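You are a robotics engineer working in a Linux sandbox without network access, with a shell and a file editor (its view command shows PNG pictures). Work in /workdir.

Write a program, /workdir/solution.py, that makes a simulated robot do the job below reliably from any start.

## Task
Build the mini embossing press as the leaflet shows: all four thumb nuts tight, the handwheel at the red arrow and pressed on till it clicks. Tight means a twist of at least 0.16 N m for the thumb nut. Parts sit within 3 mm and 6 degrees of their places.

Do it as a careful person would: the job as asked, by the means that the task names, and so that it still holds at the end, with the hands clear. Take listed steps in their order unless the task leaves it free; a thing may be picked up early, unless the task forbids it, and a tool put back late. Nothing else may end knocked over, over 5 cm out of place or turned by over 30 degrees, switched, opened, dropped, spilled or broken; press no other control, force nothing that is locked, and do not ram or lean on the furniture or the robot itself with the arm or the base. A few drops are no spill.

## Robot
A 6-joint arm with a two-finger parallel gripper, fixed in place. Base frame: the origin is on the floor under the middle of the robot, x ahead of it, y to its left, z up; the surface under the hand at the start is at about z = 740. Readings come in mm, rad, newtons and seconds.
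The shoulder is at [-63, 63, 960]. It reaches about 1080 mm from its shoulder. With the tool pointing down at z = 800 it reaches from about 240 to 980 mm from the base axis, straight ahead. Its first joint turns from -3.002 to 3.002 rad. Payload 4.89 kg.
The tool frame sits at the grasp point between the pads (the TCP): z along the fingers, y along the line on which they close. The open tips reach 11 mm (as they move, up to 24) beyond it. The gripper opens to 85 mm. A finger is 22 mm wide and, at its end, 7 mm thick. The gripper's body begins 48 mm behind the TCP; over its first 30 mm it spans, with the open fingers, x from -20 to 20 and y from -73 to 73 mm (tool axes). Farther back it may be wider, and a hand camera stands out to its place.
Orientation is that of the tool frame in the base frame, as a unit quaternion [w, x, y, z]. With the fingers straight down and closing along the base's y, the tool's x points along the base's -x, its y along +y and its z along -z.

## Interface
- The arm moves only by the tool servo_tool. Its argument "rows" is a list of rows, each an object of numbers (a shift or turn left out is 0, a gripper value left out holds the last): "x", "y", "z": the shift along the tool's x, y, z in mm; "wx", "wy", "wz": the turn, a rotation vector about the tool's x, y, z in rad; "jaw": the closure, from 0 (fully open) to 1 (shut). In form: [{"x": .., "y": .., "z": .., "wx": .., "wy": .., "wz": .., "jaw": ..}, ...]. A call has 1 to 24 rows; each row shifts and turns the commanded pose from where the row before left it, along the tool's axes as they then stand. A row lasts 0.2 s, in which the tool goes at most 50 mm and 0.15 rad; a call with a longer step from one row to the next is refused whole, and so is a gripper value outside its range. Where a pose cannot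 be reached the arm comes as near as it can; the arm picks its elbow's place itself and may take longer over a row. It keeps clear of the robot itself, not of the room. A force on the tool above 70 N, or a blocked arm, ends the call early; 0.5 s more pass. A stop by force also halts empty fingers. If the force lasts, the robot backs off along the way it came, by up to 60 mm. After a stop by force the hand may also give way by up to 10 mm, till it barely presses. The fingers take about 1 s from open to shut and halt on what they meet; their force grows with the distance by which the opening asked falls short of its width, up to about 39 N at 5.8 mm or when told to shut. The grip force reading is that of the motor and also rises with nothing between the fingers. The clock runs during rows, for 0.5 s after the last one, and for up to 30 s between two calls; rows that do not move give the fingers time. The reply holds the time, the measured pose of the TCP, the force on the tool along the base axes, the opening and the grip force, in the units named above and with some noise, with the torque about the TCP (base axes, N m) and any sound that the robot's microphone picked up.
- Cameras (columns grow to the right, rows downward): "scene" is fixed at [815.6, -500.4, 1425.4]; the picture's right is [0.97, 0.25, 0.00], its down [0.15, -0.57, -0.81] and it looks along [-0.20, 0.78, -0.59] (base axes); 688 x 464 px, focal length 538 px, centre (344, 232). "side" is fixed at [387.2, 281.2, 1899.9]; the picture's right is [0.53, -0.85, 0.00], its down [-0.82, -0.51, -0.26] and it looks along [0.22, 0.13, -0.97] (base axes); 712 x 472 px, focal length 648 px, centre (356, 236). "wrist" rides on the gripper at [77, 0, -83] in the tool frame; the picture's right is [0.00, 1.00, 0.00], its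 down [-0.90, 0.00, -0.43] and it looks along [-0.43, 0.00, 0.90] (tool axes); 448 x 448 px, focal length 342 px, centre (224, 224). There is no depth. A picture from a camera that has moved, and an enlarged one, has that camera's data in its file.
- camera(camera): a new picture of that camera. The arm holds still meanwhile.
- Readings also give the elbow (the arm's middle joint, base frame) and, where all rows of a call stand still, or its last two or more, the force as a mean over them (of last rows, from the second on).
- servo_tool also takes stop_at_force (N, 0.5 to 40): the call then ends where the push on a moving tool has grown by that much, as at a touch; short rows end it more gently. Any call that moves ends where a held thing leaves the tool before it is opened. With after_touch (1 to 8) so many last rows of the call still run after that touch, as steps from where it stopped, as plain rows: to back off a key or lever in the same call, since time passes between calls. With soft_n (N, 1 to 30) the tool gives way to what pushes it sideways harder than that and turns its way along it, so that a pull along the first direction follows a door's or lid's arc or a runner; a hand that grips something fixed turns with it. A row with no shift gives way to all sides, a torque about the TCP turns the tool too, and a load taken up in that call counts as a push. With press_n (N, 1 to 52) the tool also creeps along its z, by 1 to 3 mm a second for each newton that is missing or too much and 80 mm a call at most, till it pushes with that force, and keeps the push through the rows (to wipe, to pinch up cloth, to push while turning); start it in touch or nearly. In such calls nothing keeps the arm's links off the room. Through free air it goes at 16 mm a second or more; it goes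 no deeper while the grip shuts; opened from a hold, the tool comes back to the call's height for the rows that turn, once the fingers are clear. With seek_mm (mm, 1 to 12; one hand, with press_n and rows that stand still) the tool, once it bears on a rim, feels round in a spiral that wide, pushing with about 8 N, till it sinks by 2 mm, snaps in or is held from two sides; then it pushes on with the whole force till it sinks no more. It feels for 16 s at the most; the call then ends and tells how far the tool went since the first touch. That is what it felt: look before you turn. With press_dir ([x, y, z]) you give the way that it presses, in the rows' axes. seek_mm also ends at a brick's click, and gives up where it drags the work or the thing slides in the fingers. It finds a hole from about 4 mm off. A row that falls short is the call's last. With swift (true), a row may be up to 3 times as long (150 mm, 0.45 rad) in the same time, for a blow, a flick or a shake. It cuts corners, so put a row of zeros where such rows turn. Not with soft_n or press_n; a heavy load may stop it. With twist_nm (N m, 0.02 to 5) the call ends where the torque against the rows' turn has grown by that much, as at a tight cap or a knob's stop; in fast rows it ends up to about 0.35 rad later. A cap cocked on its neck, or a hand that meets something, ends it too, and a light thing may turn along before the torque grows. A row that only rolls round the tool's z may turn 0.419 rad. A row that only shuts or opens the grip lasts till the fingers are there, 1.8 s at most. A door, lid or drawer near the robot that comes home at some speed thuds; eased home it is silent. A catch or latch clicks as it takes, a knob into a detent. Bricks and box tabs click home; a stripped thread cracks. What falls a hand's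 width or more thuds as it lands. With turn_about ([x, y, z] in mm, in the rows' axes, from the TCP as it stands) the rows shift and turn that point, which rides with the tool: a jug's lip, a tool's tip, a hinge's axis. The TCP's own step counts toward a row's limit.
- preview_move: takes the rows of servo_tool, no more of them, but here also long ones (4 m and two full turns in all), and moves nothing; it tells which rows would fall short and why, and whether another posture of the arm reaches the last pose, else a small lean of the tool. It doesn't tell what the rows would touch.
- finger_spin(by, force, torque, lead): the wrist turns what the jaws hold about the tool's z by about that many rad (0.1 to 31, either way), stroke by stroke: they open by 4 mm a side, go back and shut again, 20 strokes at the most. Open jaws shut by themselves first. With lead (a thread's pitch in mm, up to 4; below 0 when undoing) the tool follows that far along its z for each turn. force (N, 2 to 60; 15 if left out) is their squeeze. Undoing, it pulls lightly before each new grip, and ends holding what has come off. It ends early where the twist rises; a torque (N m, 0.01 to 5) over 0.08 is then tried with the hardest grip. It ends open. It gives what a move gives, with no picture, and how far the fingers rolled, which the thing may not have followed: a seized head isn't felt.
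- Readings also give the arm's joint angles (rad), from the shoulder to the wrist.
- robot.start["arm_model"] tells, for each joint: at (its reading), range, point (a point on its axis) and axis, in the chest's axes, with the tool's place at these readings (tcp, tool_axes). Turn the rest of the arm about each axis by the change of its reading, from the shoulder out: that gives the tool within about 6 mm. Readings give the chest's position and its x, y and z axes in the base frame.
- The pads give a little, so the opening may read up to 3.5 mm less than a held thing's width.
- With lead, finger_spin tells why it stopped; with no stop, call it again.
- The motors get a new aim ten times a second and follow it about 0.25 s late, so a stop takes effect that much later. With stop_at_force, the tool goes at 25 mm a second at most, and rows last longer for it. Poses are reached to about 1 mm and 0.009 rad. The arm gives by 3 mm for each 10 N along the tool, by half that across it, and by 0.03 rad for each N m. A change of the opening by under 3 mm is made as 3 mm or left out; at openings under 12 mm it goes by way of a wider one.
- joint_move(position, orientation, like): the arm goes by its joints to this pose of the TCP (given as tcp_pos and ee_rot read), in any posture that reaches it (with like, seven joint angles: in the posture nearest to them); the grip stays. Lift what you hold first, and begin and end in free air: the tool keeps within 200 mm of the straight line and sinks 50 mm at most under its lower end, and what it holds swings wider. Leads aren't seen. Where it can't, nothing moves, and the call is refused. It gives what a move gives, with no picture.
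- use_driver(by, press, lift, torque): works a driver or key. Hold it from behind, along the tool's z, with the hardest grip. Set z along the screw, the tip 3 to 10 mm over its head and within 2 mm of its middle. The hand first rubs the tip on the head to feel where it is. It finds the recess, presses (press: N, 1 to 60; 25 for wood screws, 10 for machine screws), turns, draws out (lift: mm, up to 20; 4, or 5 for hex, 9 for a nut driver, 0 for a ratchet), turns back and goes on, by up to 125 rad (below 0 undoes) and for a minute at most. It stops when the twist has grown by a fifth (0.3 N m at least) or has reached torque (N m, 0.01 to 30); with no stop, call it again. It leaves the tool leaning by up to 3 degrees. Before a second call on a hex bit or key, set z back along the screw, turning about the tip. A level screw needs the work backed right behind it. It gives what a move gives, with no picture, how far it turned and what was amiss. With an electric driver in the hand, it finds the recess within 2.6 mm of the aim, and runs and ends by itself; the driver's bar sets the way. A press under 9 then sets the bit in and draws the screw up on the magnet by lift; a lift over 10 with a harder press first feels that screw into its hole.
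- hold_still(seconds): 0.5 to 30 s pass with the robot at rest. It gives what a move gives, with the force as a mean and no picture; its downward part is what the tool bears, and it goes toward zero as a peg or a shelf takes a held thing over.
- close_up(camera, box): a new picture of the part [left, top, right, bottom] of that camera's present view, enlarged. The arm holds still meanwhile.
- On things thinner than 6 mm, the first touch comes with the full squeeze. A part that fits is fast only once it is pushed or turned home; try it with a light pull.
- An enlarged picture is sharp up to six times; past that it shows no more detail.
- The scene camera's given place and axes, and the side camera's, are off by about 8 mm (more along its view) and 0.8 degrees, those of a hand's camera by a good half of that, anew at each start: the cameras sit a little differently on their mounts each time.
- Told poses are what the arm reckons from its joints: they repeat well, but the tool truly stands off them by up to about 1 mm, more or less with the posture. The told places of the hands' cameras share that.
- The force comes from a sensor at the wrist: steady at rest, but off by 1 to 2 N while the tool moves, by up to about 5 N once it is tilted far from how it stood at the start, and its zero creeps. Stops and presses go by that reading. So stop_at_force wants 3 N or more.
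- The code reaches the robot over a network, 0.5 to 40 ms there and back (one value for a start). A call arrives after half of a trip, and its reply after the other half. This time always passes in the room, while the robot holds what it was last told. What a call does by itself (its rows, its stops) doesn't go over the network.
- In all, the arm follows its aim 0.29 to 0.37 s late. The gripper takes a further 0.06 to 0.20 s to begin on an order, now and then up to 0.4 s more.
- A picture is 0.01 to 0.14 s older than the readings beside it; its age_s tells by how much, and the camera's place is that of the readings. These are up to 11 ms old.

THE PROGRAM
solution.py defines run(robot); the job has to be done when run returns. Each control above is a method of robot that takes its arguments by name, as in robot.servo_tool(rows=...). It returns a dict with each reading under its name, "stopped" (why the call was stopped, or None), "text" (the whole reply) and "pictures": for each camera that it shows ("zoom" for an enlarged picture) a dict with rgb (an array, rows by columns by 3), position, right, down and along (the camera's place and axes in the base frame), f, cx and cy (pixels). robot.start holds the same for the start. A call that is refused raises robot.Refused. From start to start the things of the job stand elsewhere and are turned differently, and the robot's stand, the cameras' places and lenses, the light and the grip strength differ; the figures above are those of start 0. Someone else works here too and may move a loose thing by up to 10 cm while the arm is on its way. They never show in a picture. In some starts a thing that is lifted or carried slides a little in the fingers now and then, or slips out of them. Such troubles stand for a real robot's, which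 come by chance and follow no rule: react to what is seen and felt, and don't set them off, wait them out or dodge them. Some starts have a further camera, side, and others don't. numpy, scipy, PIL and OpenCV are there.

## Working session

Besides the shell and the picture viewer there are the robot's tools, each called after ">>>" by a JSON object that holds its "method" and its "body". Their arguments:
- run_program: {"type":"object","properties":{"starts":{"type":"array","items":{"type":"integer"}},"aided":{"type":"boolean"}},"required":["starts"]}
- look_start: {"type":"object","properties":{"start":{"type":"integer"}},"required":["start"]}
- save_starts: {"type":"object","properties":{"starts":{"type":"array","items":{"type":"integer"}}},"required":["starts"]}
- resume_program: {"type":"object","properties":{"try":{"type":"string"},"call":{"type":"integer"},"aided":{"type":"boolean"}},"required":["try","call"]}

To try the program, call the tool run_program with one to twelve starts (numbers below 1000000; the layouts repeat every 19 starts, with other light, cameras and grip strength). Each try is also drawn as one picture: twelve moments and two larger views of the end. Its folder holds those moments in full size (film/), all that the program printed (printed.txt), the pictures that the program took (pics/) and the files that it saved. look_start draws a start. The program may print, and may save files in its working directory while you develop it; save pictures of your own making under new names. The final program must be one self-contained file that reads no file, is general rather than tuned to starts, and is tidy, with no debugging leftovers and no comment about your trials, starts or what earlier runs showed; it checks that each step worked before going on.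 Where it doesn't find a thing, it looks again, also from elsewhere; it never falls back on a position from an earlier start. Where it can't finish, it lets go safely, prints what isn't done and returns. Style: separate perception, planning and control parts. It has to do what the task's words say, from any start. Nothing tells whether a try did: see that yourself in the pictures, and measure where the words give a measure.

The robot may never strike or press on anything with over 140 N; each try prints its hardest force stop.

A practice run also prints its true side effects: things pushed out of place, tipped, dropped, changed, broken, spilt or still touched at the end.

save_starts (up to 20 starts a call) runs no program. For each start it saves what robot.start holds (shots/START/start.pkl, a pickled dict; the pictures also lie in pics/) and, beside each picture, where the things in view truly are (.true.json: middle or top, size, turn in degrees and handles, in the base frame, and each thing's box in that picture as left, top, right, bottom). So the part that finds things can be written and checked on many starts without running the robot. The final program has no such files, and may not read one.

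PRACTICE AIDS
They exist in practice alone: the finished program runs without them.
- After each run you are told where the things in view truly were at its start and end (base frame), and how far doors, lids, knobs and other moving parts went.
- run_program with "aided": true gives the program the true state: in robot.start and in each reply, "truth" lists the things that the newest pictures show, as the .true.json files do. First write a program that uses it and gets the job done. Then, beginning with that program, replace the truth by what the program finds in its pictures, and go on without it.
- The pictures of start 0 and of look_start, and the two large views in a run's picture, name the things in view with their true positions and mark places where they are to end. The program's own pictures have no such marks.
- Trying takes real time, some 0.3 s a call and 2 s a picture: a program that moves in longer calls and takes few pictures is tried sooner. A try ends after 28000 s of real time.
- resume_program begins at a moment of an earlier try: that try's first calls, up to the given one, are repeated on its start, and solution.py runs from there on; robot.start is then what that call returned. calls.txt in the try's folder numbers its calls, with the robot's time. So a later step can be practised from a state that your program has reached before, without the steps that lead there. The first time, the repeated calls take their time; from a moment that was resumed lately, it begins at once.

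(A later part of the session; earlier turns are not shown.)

```bash
cd /workdir && wc -l src/* && cat build.py && cat sm.sh pr.sh && ./sm.sh 029 | cut -c1-220 | head -150
```

```text
    80 src/00_head.py
   274 src/10_shapes.py
   120 src/12_kinds.py
   174 src/20_views.py
   134 src/22_fit.py
   307 src/24_find.py
   183 src/26_world.py
    68 src/40_kin.py
   408 src/42_plan.py
   114 src/50_arm.py
   565 src/60_job.py
  2427 total
import glob,sys,re
parts=[open(f).read().strip('\n') for f in sorted(glob.glob('/workdir/src/[0-9]*.py'))]
text='\n\n\n'.join(parts)+'\n'
if 'final' in sys.argv:
    text=re.sub(r'\n\n\ndef trace\(.*?print\(\*words\)','',text,flags=re.S)
    text='\n'.join(l for l in text.split('\n') if not l.lstrip().startswith('trace('))
else:
    text+=open('/workdir/tail_dev.py').read()+''.join(a+'\n' for a in sys.argv[1:])
compile(text,'solution.py','exec')
open('/workdir/solution.py','w').write(text);print(len(text.split('\n')),'lines')
#!/bin/bash
# sm.sh run : the unusual lines of a trace
for d in /workdir/runs/$1*; do echo "== $(basename $d)"; awk '
{n=""; if (match($0,/^\[[0-9]+\]/)) n=substr($0,2,RLENGTH-2)}
/ tilt .* (fit|put) /{last=$0; if ($0 ~ / put /) print; next}
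/SNAP|== |width|F[0-9]|changed by as much|it sank and bears|twist at the wrist|calibrated|found 16/{next}
/recheck|hold \[|base [0-9]|  table/ && !/sits/{s=$NF+0; if (s<0.6) print; next}
/sits/{for(i=1;i<=NF;i++) if ($i=="base") s=$(i-1)+0; if (s<0.6) print; next}
/slide short/{if (prev ~ /slide short/ && $4+0>2.5) print; prev=$0; next}
/spin/{next}
/left the tool/{print last; sub(/stopped in /,""); sub(/: the held thing.*measured one/," SLIP"); print; next}
{print}
{prev=""}' $d/trace.txt | sed 's/  */ /g' | cut -c1-130 | uniq | head -${2:-40}; done
#!/bin/bash
# pr.sh run from to
awk -v a=$2 -v b=$3 '{if (match($0,/^\[[0-9]+\]/)) n=substr($0,2,RLENGTH-2)+0; if (n>=a && n<=b) print}' /workdir/runs/$1/trace.txt | sed 's/stopped in row \([0-9]*\): the force.*got/F\1/; s/  */ /g' | cut -c1-${4:-140}
== 029_start112
[48] moving the base by [ 0. 0. 0. 0. 0. -100.]
[82] DROP foot bearing [617. 492. 828.] to press 131 t 3.0 in 3.0 11.6
Setback: dropped for the test.
[89] sought; missing []
[146] LOSE [705. 396. 740.] -144 by [-16. -2. 0. 0. 0. -24.]
[151] FOUND [705. 396. 740.] -144
[167] DROP long drive roller [737. 125. 840.] to press 273 t 5.0 in 3.0 10.5
Setback: dropped for the test.
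[174] sought; missing []
[206] LOSE [705. 396. 740.] -144 by [ 49. -14. 0. 0. 0. -7.]
[211] FOUND [705. 396. 739.] -144
[241] feed table [992. 184. 775.] [0.11 0.12 0.99] tilt 11 w 51.9 70 cost 12.4 put [592. 220. 739.]
[302] DROP double bearing [739. 454. 948.] to press 77 t 6.4 in 3.0 7.1
Setback: dropped for the test.
[333] sought; missing []
[366] astray double bearing []
Setback: the double bearing is not where it was.
[401] astray double bearing [(array([703., 439., 813.]), array([ 1. , -0. , -0.01]), np.False_)]
[401] sought; missing []
[405] astray double bearing [(array([703., 439., 813.]), array([1. , 0.01, 0. ]), np.False_)]
[405] double bearing [703. 439. 813.] [1. 0.01 0. ] tilt 0 w 75.7 85 cost 12.8 put [536. 304. 748.]
[427] double bearing [536. 304. 748.] [1. 0.01 0. ] tilt 45 w 75.7 85 cost 20.3 put [536. 304. 756.]
[476] LOSE [705. 396. 740.] -144 by [-32. 26. 0. 0. 0. 20.]
[481] FOUND [705. 396. 739.] -144
[517] LOSE [705. 396. 739.] -144 by [ 10. -35. 0. 0. 0. 3.]
[522] FOUND [705. 396. 739.] -144
[565] DROP bearing cap [550. 632. 798.] to press 283 t 3.4 in 3.0 9.1
Setback: dropped for the test.
[571] sought; missing []
[629] slide short 5.4 force [-0.2 0.1 1.4] off [ 0.2 0. 5.4 0.2 -0.4 -0.4]
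[640] thumb nut [402. 577. 755.] [-0.01 0. 1. ] tilt 0 w 26.2 44 cost 0.9 fit [-66. 27. 116.]
[648] stop: row 5 SLIP [402. 576.5 816.5] [-0.5 -0.4 0.6] 0.0
Setback: the part slipped out of the fingers.
[655] sought; missing []
[670] DROP thumb nut [645. 500. 868.] to press 121 t 5.9 in 3.0 8.3
Setback: dropped for the test.
[678] sought; missing []
[684] astray thumb nut [(array([645., 501., 747.]), array([0. , 0.01, 1. ]), np.True_)]
[760] DROP thumb nut [377. 471. 818.] to press 330 t 3.8 in 3.0 8.3
Setback: dropped for the test.
== 029_start113
[49] moving the base by [-12. 0. 0. 0. 0. 0.]
[81] DROP foot bearing [517. 590. 830.] to press 206 t 2.9 in 2.9 9.2
Setback: dropped for the test.
[88] sought; missing []
[133] DROP foot bearing [495. 576. 850.] to press 220 t 5.9 in 3.0 9.7
Setback: dropped for the test.
[140] sought; missing []
[147] recheck [ 0.2 -0.1 -0.1 -0. 0.3 -0.4] 0.01
Setback: the foot bearing is not where it was.
[155] sought; missing []
[161] astray foot bearing [(array([460., 638., 764.]), array([ 0., -0., 1.]), np.False_)]
[201] DROP long drive roller [712. 234. 858.] to press 260 t 6.1 in 2.9 11.3
Setback: dropped for the test.
[208] sought; missing []
[243] LOSE [700. 495. 739.] -154 by [-13. -15. 0. 0. 0. -25.]
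[247] FOUND [700. 495. 738.] -154
[278] feed table [1068. 332. 769.] [ 0. -0. 1.] tilt 35 w 6 24 cost 20.3 put [536. 360. 739.]
[331] double bearing [553. 659. 748.] [ 1. -0. -0.01] tilt 1 w 75.7 85 cost 13.8 put [508. 416. 748.]
[352] double bearing [508. 416. 747.] [ 1. 0. -0.01] tilt 44 w 75.7 85 cost 20.2 put [508. 416. 756.]
[383] DROP double bearing [542. 434. 864.] to press 158 t 4.6 in 2.9 10.6
Setback: dropped for the test.
[390] sought; missing []
[433] DROP double bearing [374. 508. 831.] to press 317 t 3.6 in 3.0 7.9
Setback: dropped for the test.
[440] sought; missing []
[549] DROP bearing cap [411. 597. 804.] to press 300 t 3.4 in 3.0 7.5
Setback: dropped for the test.
[555] sought; missing []
[603] DROP handle plate [748. 370. 883.] to press 133 t 5.9 in 3.0 9.5
Setback: dropped for the test.
[610] sought; missing []
Setback: there is no free route.
[624] viewpoint skipped: there is no free route
acks: advance(builder, kind, setbacks), 30):
 ~~~~~~~^^^^^^^^^^^^^^^^^^^^^^^^^^^^^^^^^^^^^^^^^^^^^^^^^^^^^^^^^^^^^^^^
 File "solution.py", line 2384, in persist
 recover(builder, pending)
 ~~~~~~~^^^^^^^^^^^^^^^^^^
 File "solution.py", line 2369, in recover
 builder.inspect(world.press.centre, 240, 380, 3)
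== 029_start114
[52] moving the base by [ 0. 0. 0. 0. -0. 140.]
[118] DROP foot bearing [572. 449. 830.] to press 121 t 4.0 in 2.9 7.6
Setback: dropped for the test.
[125] sought; missing []
[129] foot bearing [579. 471. 755.] [ 0.98 -0.12 0.13] tilt 38 w 75.7 85 cost 18.9 put [536. 304. 756.]
[222] heard: thud
[222] DROP feed table [789. 336. 935.] to press 130 t 4.8 in 2.9 6.6
Setback: dropped for the test.
[229] sought; missing []
[233] feed table [758. 334. 770.] [-0.01 -0.01 1. ] tilt 0 w 51.9 70 cost 1.7 fit [ 0. -45. 16.]
[242] stop: row 5 SLIP [758.9 334.9 841.2] [-0.2 -0.6 -0.2] 31.2
Setback: the part slipped out of the fingers.
[250] sought; missing []
[256] astray feed table [(array([773., 311., 765.]), array([-0. , 0.86, 0.51]), np.False_)]
A feed table has left its seat.
[322] astray feed table [(array([705., 359., 792.]), array([-0.2 , -0. , 0.98]), np.False_)]
[360] heard: thud
[360] DROP double bearing [630. 507. 947.] to press 122 t 5.8 in 2.9 8.2
Setback: dropped for the test.
[390] sought; missing []
[424] double bearing [325. 419. 748.] [1. 0. 0.01] tilt 46 w 75.7 85 cost 20.4 put [424. 472. 764.]
[469] LOSE [680. 397. 739.] -151 by [40. 16. 0. 0. 0. 6.]
[474] FOUND [680. 397. 739.] -151
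[495] DROP short idle roller [765. 139. 839.] to press 270 t 4.7 in 2.9 10.6
Setback: dropped for the test.
[502] sought; missing []
[556] DROP bearing cap [617. 618. 802.] to press 233 t 3.2 in 2.9 7.6
Setback: dropped for the test.
[562] sought; missing []
[605] heard: thud
[605] DROP bearing cap [522. 485. 866.] to press 175 t 5.0 in 2.9 8.0
Setback: dropped for the test.
[611] sought; missing []
[675] LOSE [681. 397. 739.] -151 by [32. -8. 0. 0. 0. 11.]
Setback: the press is not where it was.
[686] sought; missing []
[690] FOUND [680. 397. 739.] -151
[705] DROP thumb nut [581. 518. 817.] to press 155 t 4.1 in 2.9 8.0
Setback: dropped for the test.
[712] sought; missing []
== 029_start115
[48] moving the base by [ 0. 0. 0. 0. 0. -50.]
[81] DROP foot bearing [590. 533. 833.] to press 96 t 4.3 in 3.1 7.6
Setback: dropped for the test.
[89] sought; missing []
[93] foot bearing [581. 550. 749.] [1. 0.01 0.01] tilt 44 w 75.7 85 cost 20.2 put [480. 612. 765.]
[211] heard: thud
[211] DROP feed table [762. 442. 938.] to press 102 t 5.3 in 3.0 7.1
Setback: dropped for the test.
[218] sought; missing []
[248] feed table [1010. 289. 777.] [-0.19 -0.1 0.98] tilt 20 w 51.9 70 cost 14.0 put [200. 752. 740.]
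[388] LOSE [671. 483. 740.] -123 by [ 5. -55. 0. 0. 0. 20.]
[393] FOUND [671. 483. 740.] -123
[438] DROP bearing cap [282. 584. 802.] to press 399 t 3.3 in 3.0 9.3
Setback: dropped for the test.
[444] sought; missing []
[477] LOSE [671. 483. 740.] -123 by [-28. -11. 0. 0. 0. 2.]
[481] FOUND [671. 483. 739.] -123
[534] DROP thumb nut [632. 646. 809.] to press 174 t 3.9 in 3.0 7.1
Setback: dropped for the test.
[542] sought; missing []
[622] DROP thumb nut [376. 669. 817.] to press 349 t 3.4 in 3.0 8.3
Setback: dropped for the test.
[629] sought; missing []
[678] DROP thumb nut [424. 609. 816.] to press 276 t 4.7 in 3.1 10.0
Setback: dropped for the test.
[685] sought; missing []
```

```bash
cd /workdir && cat src/60_job.py
```

```text
class Builder:
    """The skills of the job: going places, looking, picking, fitting and letting go."""

    def __init__(self, robot):
        self.arm, self.world = Arm(robot), World()
        self.eyes = Eyes(robot, self.arm)
        self.planner = Planner(Kinematics(robot.start), self.world, self.eyes.mount)
        self.load, self.grasp, self.released = None, None, None
        self.searches, self.drops = 0, 0

    def go(self, goal, stride=45.0):
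        legs = self.planner.route(self.arm.aim, goal, self.arm.width, self.load)
        if legs is None:
            raise Setback("there is no free route")
        for leg in legs:
            if not self.arm.follow(self.planner.leg(*leg, stride), 2 * (leg is legs[-1])):
                raise Setback("the arm was stopped on its way")
        self.arm.trust_reading()

    def open_hand(self):
        if self.load is None and self.arm.width < FULL_OPENING - 3:
            self.arm.grip(FULL_OPENING)

    def views_from(self, tools, look=None):
        """The views from those of the poses that the arm gets to."""
        views = []
        self.open_hand()
        for tool in tools:
            try:
                self.go(tool)
            except Setback as setback:
                trace("  viewpoint skipped:", setback)
                if self.load and not self.holds():
                    raise
            else:
                views.append(look() if look else self.eyes.look(self.load))
        return views

    def views_of(self, centre, distance, count, apart=26):
        opening = self.arm.width if self.load else FULL_OPENING
        for farther in (0, 110, -50):
            tools = self.planner.viewpoints(centre, distance + farther, self.arm.aim, count, opening, self.load, apart)
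            if tools:
                return self.views_from(tools)
        return []

    # Getting to know the table

    def survey(self, shift=0.0):
        views = self.views_from(self.planner.survey(shift))
        if len(views) < 3:
            raise Setback("too few views of the table")
        return views

    def calibrate(self):
        """Measures the hand camera's mounting, the base's pose and the table's height."""
        press, sightings = self.world.press, []
        for tool in self.planner.calibration():
            for view in self.views_from([tool], lambda: self.eyes.look_closely(apply(press.pose, 50 * Z), 135)):
                spread = 1.0 if len(sightings) < 5 else 0.4
                fit = locate(press, [view], [], spread * np.array([8, 8, 8, 1, 1, 2]))
                fit = refine(press.shape, fit.pose, [view], np.diag([9.0, 9, 9, 3, 3, 3]), reaches=(1.0, 0.7, 0.7))
                trace("  sighting", np.round(step_between(press.pose, fit.pose), 1), round(fit.support, 2), level=2)
                if fit.support > 0.6:
                    sightings.append((view, inv(view.pose) @ fit.pose, fit.covariance))
                    press.pose = calibrate(sightings, self.eyes.calibration)
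        if len(sightings) < 6:
            raise Setback("the base was not seen well enough")
        press.pose = turned_to_mark(press, [view for view, _, _ in sightings])
        trace("calibrated", len(sightings), np.round(step_between(frame(), self.eyes.calibration.error), 2), np.round(press.pose[:3, 3], 1), round(heading_of(press.pose[:, 0]), 1))

    def explore(self, shift):
        """Maps the table, calibrates the camera on the base, and finds the parts."""
        world = self.world
        world.site = Site(self.eyes.overview(), [], TABLE_HEIGHT)
        world.site.admit(self.arm.pose[:3, 3])
        views = self.survey(shift)
        self.eyes.calibration.cast = colour_cast([{"rgb": view.rgb} for view in views])
        world.site = Site(views, [], TABLE_HEIGHT)
        if not world.find_press(views, *world.site.extent):
            raise Setback("the base is not in sight")
        self.calibrate()
        world.site = Site(views, world.things, world.press.pose[2, 3])
        world.update(views, *world.site.extent)
        if world.missing():
            views += self.survey(shift + 8)
            world.update(views, *world.site.extent)
        world.site = Site(views, world.things, world.site.level)
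        trace("found", len(world.loose), "missing", [kind.name for kind in world.missing()])

    def inspect(self, centre, reach=130, distance=235, count=2, doubted=()):
        """Looks at a place from several sides and updates what is known there."""
        views = self.views_of(centre, distance, count)
        self.world.update(views, centre, reach, doubted)
        return views

    def inspect_press(self, count=2):
        views = self.inspect(self.world.press.centre, 220, 330, count)
        if self.world.press_lost:
            raise Setback("the press is not where it was", self.world.press.centre)
        return views

    def falling_line(self, kind):
        """The poses through which the part that was last in the fingers would have sunk, if it is of this kind."""
        if self.released is None or self.released.kind is not kind:
            return []
        height = apply(self.released.pose, kind.shape.hull)[:, 2].min() - self.world.site.level
        sunk = (Thing(kind, shifted(self.released.pose, -drop * Z)) for drop in np.arange(0, max(height, 1), 12))
        return list(filter(self.world.rests, sunk))[:4]

    def seek(self, place):
        """Looks for missing parts: around the place, all over the table, and then on the press and on other parts."""
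        world = self.world
        self.searches += 1
        if place is not None:
            self.inspect(place, 260, 380, 3)
        if world.missing() or world.press_lost:
            views = self.survey(5.0 * (self.searches % 3 - 1))
            world.update(views, *world.site.extent, doubted=world.loose)
            world.site = Site(views, world.things, world.site.level)
        for centre in (world.press.centre, place):
            views = self.views_of(centre, 300 + 40 * (self.searches % 3), 3, apart=35) if world.missing() and centre is not None else []
            for kind in world.missing():
                world.add_astray(kind, views, centre, 170, self.falling_line(kind))
        trace("sought; missing", [kind.name for kind in world.missing()])

    # Picking

    def recheck(self, thing):
        """Makes sure from close by that the thing is still where it was."""
        view = self.eyes.look()
        fit = locate(thing, [view], self.world.things, doubt_of(thing, 1.5, 5))
        moved = step_between(thing.pose, fit.pose)
        trace("  recheck", np.round(moved, 1), round(fit.support, 2))
        if fit.support < 0.4 or norm(moved[:3]) > 4:
            self.world.loose = self.planner.others(thing, self.world.press)
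            raise Setback(f"the {thing.kind.name} is not where it was", thing.centre)
        thing.pose = fit.pose if thing.kind.axis is None or thing.kind.axis is Z else spun_towards(fit.pose, X, thing.pose)

    def pick(self, pick):
        arm, thing, way = self.arm, pick.thing, way_out(pick.tool)
        arm.grip(pick.opening)
        self.go(shifted(pick.tool, 55 * way))
        try:
            self.recheck(thing)
            if not arm.line(pick.tool, 4.5, stop_at_force=5):
                raise Setback(f"the fingers met something on the way to the {thing.kind.name}")
            self.recheck(thing)
            arm.grip(0)
            trace("  width", arm.width, "of", pick.grasp.width)
            if not -4 < arm.width - pick.grasp.width < 1.5:
                arm.grip(pick.opening)
                raise Setback(f"the {thing.kind.name} is not between the pads")
        except Setback:
            self.world.blocked.append(pick.tool)
            arm.line(shifted(arm.aim, 55 * way))
            raise
        self.grasp, self.load = pick.grasp, Thing(thing.kind, pick.grasp.hold, thing.shape)
        self.world.loose = self.planner.others(thing, self.world.press)
        if thing.kind is not BASE:
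            self.lift(way)
            self.measure_load(self.eyes.look())

    def lift(self, way):
        """Raises the part just gripped till it hangs free, off the posts too; lets go of it if it is caught."""
        arm, load = self.arm, self.load
        free = arm.line(shifted(arm.aim, 8 * way), 2.5, settle=0, stop_at_force=14) and arm.line(shifted(arm.aim, 32 * way), 10)
        for _ in range(6):
            if free and self.planner.room_for(apply(arm.aim @ load.pose, load.shape.skin), [self.world.press]) < 5:
                free = arm.line(shifted(arm.aim, 20 * Z), 4, stop_at_force=14)
        if not free:
            self.let_go(way, 4)
            raise Setback(f"the {load.kind.name} is caught", self.released.centre)

    def holds(self):
        return self.load is not None and self.arm.width > self.grasp.width - 5

    def measure_load(self, view):
        """Finds how the part lies in the fingers now; tells whether the picture showed that."""
        load, kind = self.load, self.load.kind
        if not self.holds():
            raise Setback(f"the {kind.name} is no longer in the fingers")
        held = Thing(kind, view.tool @ load.pose, load.shape)
        for doubt in ((1.5, 0.5, 1.5, 1, 3, 1), (5, 1, 5, 2, 10, 2), (8, 2, 8, 6, 25, 6)):
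            fit = locate(held, [view], self.world.things, doubt, view.tool[:3, :3])
            hold = inv(view.tool) @ fit.pose
            hold = hold if kind.axis is None else spun_towards(hold, kind.axis, load.pose)
            trace("  hold", np.round(step_between(load.pose, hold), 2), round(fit.support, 2))
            if fit.support > 0.62:
                load.pose = hold
                return True
        return False

    # Putting down

    def unload(self):
        """Notes that the part is no longer in the fingers, and where it left them."""
        if self.load:
            self.load, self.released = None, Thing(self.load.kind, self.arm.pose @ self.load.pose)

    def let_go(self, way, gap):
        self.unload()
        self.arm.grip(min(self.grasp.width + 2 * gap, FULL_OPENING))
        self.arm.line(shifted(self.arm.aim, 16 * way), 4, settle=0)
        self.arm.line(shifted(self.arm.aim, 40 * way), 14)

    def put_down(self, pose):
        """Sets the held part on the table at that pose."""
        arm, load = self.arm, self.load
        self.go(shifted(pose, 30 * Z) @ inv(load.pose), 30)
        self.measure_load(self.eyes.look())
        tool = pose @ inv(load.pose)
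        arm.line(shifted(tool, 10 * Z), 5)
        arm.line(shifted(tool, -10 * Z), 1.3, stop_at_force=3.5)
        self.world.loose.append(Thing(load.kind, arm.pose @ load.pose))
        self.let_go(way_out(tool), 5)

    def set_aside(self):
        """Puts the held part on open ground, as nearly upright as its place in the fingers allows."""
        planner, things = self.planner, self.world.things
        self.measure_load(self.eyes.look())
        held, grasp = Thing(self.load.kind, self.arm.pose @ self.load.pose), Grasp(self.load.pose, self.grasp.width)
        spots = planner.spots(held.shape, held.centre, things)[:25]
        for _, up in planner.ups_of(held)[1]:
            pose = planner.putting_down(held, grasp, up, spots, things, 0)
            if pose is not None:
                return self.put_down(pose)
        raise Setback(f"there is no place to put the {held.kind.name} down")

    def move_press(self, plan):
        """Lifts the base just clear of all around it and sets it down in its new place."""
        arm, world, press = self.arm, self.world, self.world.press
        self.pick(plan.pick)
        start, end = arm.aim, plan.goal @ inv(self.load.pose)
        for lift in (7, 18, 50, 85, 120):
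            legs = [shifted(start, lift * Z), shifted(end, lift * Z)]
            if self.planner.clearance(self.planner.leg(*legs, 10), arm.width, world.loose, self.load, 0) > 5:
                break
        try:
            arm.line(legs[0], 3)
            poses = [legs[0]] + self.planner.leg(*legs, 10)
            arm.follow([nudged(a, step_between(a, b) * t) for a, b in zip(poses, poses[1:]) for t in (0.5, 1)])
            arm.line(shifted(end, 5 * Z), 5)
            arm.line(shifted(end, -8 * Z), 1.3, stop_at_force=15)
        finally:
            moved = step_between(press.pose, arm.pose @ self.load.pose)
            press.pose = nudged(press.pose, moved * [1, 1, 0, 0, 0, 1])
            self.let_go(way_out(end), 6)

    # Pushing

    def push(self, stroke):
        arm = self.arm
        self.open_hand()
        self.go(shifted(stroke.start, 40 * Z))
        arm.grip(0)
        if arm.line(stroke.start, 4.5, stop_at_force=5):
            arm.line(shifted(stroke.start, stroke.run), 2.5, stop_at_force=stroke.force)
            arm.line(shifted(arm.aim, -8 * unit(stroke.run)), 4, settle=0)
        arm.line(shifted(arm.aim, 50 * Z), 8, stop_at_force=14)

    # Fitting

    def align(self, goal, doubts):
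        """From one picture of both the held part and the press: the tool pose that has the part at its goal."""
        view, press, load = self.eyes.look(), self.world.press, self.load
        self.measure_load(view)
        things = self.world.loose + [Thing(load.kind, view.tool @ load.pose)]
        fits = (locate(press, [view], things, doubt_of(press, shift, 2 * shift)) for shift in doubts)
        fit = next(fits)
        trace("  base", round(fit.length), np.round(step_between(press.pose, fit.pose), 2), round(fit.support, 2))
        if fit.length > 100:
            if fit.support < 0.55:
                fit = next((wider for wider in fits if wider.support > 0.62 and wider.length > 100), fit)
                trace("  base wider", round(fit.length), np.round(step_between(press.pose, fit.pose), 2), round(fit.support, 2))
            if fit.support < 0.42:
                raise Setback("the press is not where it was")
            press.pose = frame(about(Z, heading_of(fit.pose[:, 0])), fit.pose[:3, 3])
        if self.planner.room_to_fit(load.kind, Grasp(load.pose, self.grasp.width), goal, [], press, 0.3) <= 0:
            raise Setback(f"the {load.kind.name} has shifted too far in the fingers")
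        return press.pose @ goal @ inv(load.pose)

    def slide(self, tool, way, seat):
        """Goes along the way, slowly where the part may catch, till a push or the seat stops it."""
        distances = [(self.arm.aim[:3, 3] - tool[:3, 3]) @ way]
        while distances[-1] > seat.let_go - seat.beyond + 0.6:
            distances.append(distances[-1] - (3.0 if seat.let_go + 7 < distances[-1] < seat.meets - 17 else 1.25))
        if distances[1:]:
            self.arm.follow([shifted(tool, distance * way) for distance in distances[1:]], stop_at_force=6)

    def approach(self, goal, way):
        """Brings the held part in line with its goal, short of touching; returns the tool's pose at the goal."""
        arm, (first, last) = self.arm, self.load.kind.seat.looks
        self.go(shifted(self.world.press.pose @ goal @ inv(self.load.pose), first * way), 32)
        tool = self.align(goal, (0.6, 3, 8))
        arm.line(shifted(tool, first * way), 7, settle=0)
        for _ in range(3):
            if not arm.line(shifted(tool, last * way), 4.5, stop_at_force=8):
                arm.line(shifted(arm.aim, 25 * way), 5)
                raise Setback("something is in the way on the press")
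            arm.trust_reading()
            before, tool = tool, self.align(goal, (0.3, 3))
            if norm(step_between(before, tool)) < 1.5:
                break
        return tool

    def insert(self, tool, way, unloaded):
        """Slides the held part home, feeling for the way in wherever it catches."""
        arm, seat = self.arm, self.load.kind.seat
        for seek in (2, 2, 3, 4, None):
            self.slide(tool, way, seat)
            if (arm.pose[:3, 3] - tool[:3, 3]) @ way > seat.let_go + 2.5:
                before = self.load.pose
                self.measure_load(self.eyes.look())
                tool = shifted(tool, tool[:3, :3] @ (before - self.load.pose)[:3, 3] @ way * way)
            distance = (arm.pose[:3, 3] - tool[:3, 3]) @ way
            trace("  slide short", round(distance - seat.let_go, 1), "force", np.round(arm.force, 1), "off", np.round(step_between(tool, arm.pose), 1))
            if distance < seat.let_go + 2.5:
                return
            if seek:
                arm.press(-way, np.clip(unloaded + 6, 2, 12), seek)
                tool = shifted(arm.aim, (tool[:3, 3] - arm.aim[:3, 3]) @ way * way)
        arm.line(shifted(arm.aim, (seat.looks[0] - distance) * way), 3)
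        raise Setback(f"the {self.load.kind.name} does not go on")

    def click_home(self, way, unloaded):
        """Presses the wheel on till it clicks, with less force than would push the press away."""
        for force in (8, 12, 15):
            if not self.arm.clicked:
                self.arm.press(-way, unloaded + force)
                trace("  press", force, np.round(self.arm.pose[:3, 3], 1), np.round(self.arm.force, 1), self.arm.clicked)
        return self.arm.clicked

    def tighten(self, seated):
        """Runs the nut down, from the top of its post to the seated place, till it is tight."""
        arm, opening = self.arm, self.grasp.width + 10
        self.unload()
        arm.grip(opening)
        rolled = 0.0
        for _ in range(5):
            tips = max(NUT.seat.let_go - 1.8 - rolled * THREAD_PITCH / (2 * np.pi), -2)
            centred = frame(pointing_down(heading_of(-arm.aim[:, 0])), seated + (tips + tip_reach(self.grasp.width)) * Z)
            arm.trust_reading()
            arm.follow([nudged(centred, np.array([0, 0, 1.5, 0, 0, 0]))] * 2 + [centred])
            arm.spin(by=15, force=15, torque=NUT_TORQUE, lead=THREAD_PITCH)
            rolled += arm.reading["fingers rolled"]
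            trace("  spin", round(rolled, 1), round(arm.pose[2, 3] - centred[2, 3], 1), np.round(arm.reading["wrist_torque"], 2))
            if "twist" in str(arm.reading["stopped"]):
                return True
        return False

    def sits(self, kind, goal, views):
        """Whether the views show a part sitting at its goal; if so it is noted as fitted."""
        world, way = self.world, kind.seat.way
        if not views:
            return False
        built = Thing(BASE, world.press.pose, world.press.shape.carrying(kind.shape, goal))
        built.pose = locate(built, views, world.loose, doubt_of(built, 1.5, 2)).pose
        part = Thing(kind, built.pose @ goal)
        fit = locate(part, views, world.loose + [Thing(BASE, built.pose, world.press.shape)], (1.5,) * 5 + (8 if kind is NUT else 1.5,))
        pose = inv(built.pose) @ fit.pose
        miss = step_between(goal, pose if kind.axis is None else spun_towards(pose, kind.axis, goal))
        trace("  sits", np.round(miss, 1), round(fit.support, 2), "base", np.round(step_between(world.press.pose, built.pose)[[0, 1, 2, 5]], 1))
        if fit.support < 0.45 or norm(miss[:3]) > 2.8 or abs(miss[:3] @ way) > 1.8 or norm(miss[3:]) > 4:
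            return False
        world.press.pose = built.pose
        world.fit_on(kind, nudged(pose, -0.7 * miss))
        return True

    def has_dropped_home(self, thing):
        """Whether a part that needs no more than its weight lies in its place already; if so it is noted as fitted."""
        world, kind = self.world, thing.kind
        goals = [frame(turn, place) for place in self.planner.free_places(kind) for turn in kind.seat.turns or kind.alike]
        for goal in goals if kind not in (NUT, WHEEL) else ():
            pose = inv(world.press.pose) @ thing.pose
            miss = step_between(goal, pose if kind.axis is None else spun_towards(pose, kind.axis, goal))
            if norm(miss[:3]) < 6 and norm(miss[3:]) < 8:
                world.loose.remove(thing)
                if self.sits(kind, goal, self.views_of(thing.centre, 240, 3)):
                    return True
                world.loose.append(thing)
                break
        return False

    def fit(self, goal):
        arm, world, kind = self.arm, self.world, self.load.kind
        way = world.press.pose[:3, :3] @ kind.seat.way
        tool = self.approach(goal, way)
        unloaded, arm.clicked, fast = arm.force @ way, False, True
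        self.insert(tool, way, unloaded)
        if kind is NUT:
            fast = self.tighten((world.press.pose @ goal)[:3, 3])
        elif kind is WHEEL and not self.click_home(way, unloaded):
            if arm.line(shifted(arm.aim, kind.seat.looks[1] * way), 2, stop_at_force=12):
                raise Setback("the handwheel does not click")
        self.let_go(way, 7 if kind is NUT else 3.5)
        if not fast:
            raise Setback(f"the {kind.name} is not fast")
        if not (self.sits(kind, goal, [self.eyes.look()]) or self.sits(kind, goal, self.views_of(apply(world.press.pose, goal[:3, 3]), 240, 3))):
            raise Setback(f"the {kind.name} does not sit as it should")

    def withdraw(self):
        """Raises the hand well clear of everything."""
        top = self.planner.raised(self.arm.aim, self.world.site.level + 260)
        if top is not None:
            self.go(top, 30)


# ======================================================================================
# The job
# ======================================================================================

def get_ready(builder):
    for shift in (0.0, 8.0, -5.0):
        try:
            return builder.explore(shift)
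        except Setback as setback:
            print(f"Looking again: {setback}.")
    raise Setback("the table could not be made out")


def shift_press(builder):
    """Turns and shifts the base to where the hand can do all the work on it; tells whether it now stands so."""
    world, planner = builder.world, builder.planner
    builder.inspect_press()
    if planner.suits_well(world.press.pose):
        return True
    plan = planner.press_move()
    if plan is None:
        raise Setback("there is no better place for the base")
    trace("moving the base by", np.round(step_between(world.press.pose, plan.goal)))
    builder.move_press(plan)
    builder.inspect_press()
    return planner.suits(world.press.pose)


def look_again(builder, thing, thorough=False):
    """The thing as it is seen from close by."""
    def matches():
        return sorted((other for other in world.loose if other.kind is thing.kind and norm(other.centre - centre) < 40),
                      key=lambda other: norm(other.centre - centre))

    world, centre = builder.world, thing.centre
    views = builder.inspect(centre, count=2 + thorough, doubted=[thing])
    if views and (thorough or not matches()):
        hints = matches()[:1]
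        world.loose = [other for other in world.loose if other not in hints]
        world.add_astray(thing.kind, views, centre, thing.shape.radius + 25, hints + [thing])
    if not matches():
        raise Setback(f"the {thing.kind.name} is not where it was", centre)
    return matches()[0]


def advance(builder, kind, setbacks):
    """Makes one move towards fitting the parts of this kind; tells whether they are all on now."""
    world, planner = builder.world, builder.planner
    if world.press_lost:
        builder.inspect_press()
    candidates = sorted((thing for thing in world.loose if thing.kind is kind), key=lambda thing: norm(thing.centre - world.press.centre))
    if not candidates:
        raise Setback(f"no {kind.name} is in sight")
    thing = look_again(builder, candidates[setbacks // 3 % len(candidates)], setbacks % 3 == 2)
    if builder.has_dropped_home(thing):
        return not planner.free_places(kind)
    plan = planner.plan(thing)
    if plan and plan.pick.thing is not thing:
        plan = planner.indirect(planner.picks(look_again(builder, plan.pick.thing)), thing.centre)
    if plan is None:
        strokes = planner.shoves(thing) if setbacks else []
        if strokes:
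            trace("shove", kind.name, np.round(thing.centre), np.round(strokes[setbacks // 2 % len(strokes)].run))
            builder.push(strokes[setbacks // 2 % len(strokes)])
        raise Setback(f"the {kind.name} cannot be taken as it lies", thing.centre)
    trace(plan.pick.thing.kind.name, np.round(thing.centre), np.round(thing.pose[2, :3], 2), "tilt", round(tilt_of(plan.pick.tool)), "w", plan.pick.grasp.width, round(plan.pick.opening), "cost", round(plan.cost, 1), "fit" if plan.fitted else "put", np.round(plan.goal[:3, 3]))
    builder.pick(plan.pick)
    if plan.fitted:
        builder.fit(plan.goal)
    else:
        builder.put_down(plan.goal)
    return not planner.free_places(kind)


def recover(builder, setback):
    """Frees the hand and finds whatever has gone astray."""
    world = builder.world
    if builder.holds():
        builder.inspect(world.press.centre, 240, 380, 3)
        builder.set_aside()
    else:
        place = np.r_[builder.arm.pose[:2, 3], world.site.level] if builder.load else setback.place
        builder.drops += builder.load is not None
        builder.unload()
        builder.seek(place)


def persist(builder, step, tries):
    """Repeats a step, recovering from its setbacks, till it reports success, keeps failing or has used its tries."""
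    setbacks, pending = [], None
    for _ in range(tries):
        try:
            if pending:
                recover(builder, pending)
            pending = None
            if step(len(setbacks)):
                return True
            setbacks.clear()
        except Setback as setback:
            print(f"Setback: {setback}.")
            setbacks.append(str(setback))
            pending = setback
            if setbacks.count(str(setback)) > 5:
                break
    return False


def fit_all(builder, kind):
    if not persist(builder, lambda setbacks: advance(builder, kind, setbacks), 30):
        raise Setback(f"the {kind.name} could not be fitted")
    trace("==", kind.name, "done at", builder.arm.reading["clock"])


def review(builder):
    """A part that falls on a feed table may cock it; such a table counts as loose again."""
    for part, pose in builder.world.cocked_tables(builder.inspect_press(3)):
        print("A feed table has left its seat.")
        builder.world.loosen(part, pose)
    return True


def build(builder):
    world, planner = builder.world, builder.planner
    get_ready(builder)
    for kind in ORDER:
        drops = builder.drops
        if not (planner.suits if world.fitted else planner.suits_well)(world.press.pose) and planner.press_picks():
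            persist(builder, lambda _: shift_press(builder), 4)
        fit_all(builder, kind)
        if kind is ORDER[-1] or builder.drops > drops and not planner.free_places(FEED):
            persist(builder, lambda _: review(builder), 3)
            if planner.free_places(FEED) and not planner.free_places(PLATE):
                raise Setback("a feed table is out of reach beneath the plate")
            if planner.free_places(FEED):
                fit_all(builder, FEED)


def leave(builder):
    """Ends with empty fingers and the hand clear of everything."""
    for action in (builder.set_aside, builder.withdraw) if builder.holds() else (builder.withdraw,):
        try:
            action()
        except Setback as setback:
            print(f"On leaving: {setback}.")


def run(robot):
    builder = Builder(robot)
    try:
        build(builder)
        print("The press is built.")
    except Setback as setback:
        fitted = [thing.kind for thing in builder.world.fitted]
        print(f"Stopped: {setback}. Not done:",
              ", ".join(f"{len(kind.seat.places) - fitted.count(kind)} x {kind.name}" for kind in ORDER if builder.planner.free_places(kind)))
    if builder.world.site:
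        leave(builder)
```

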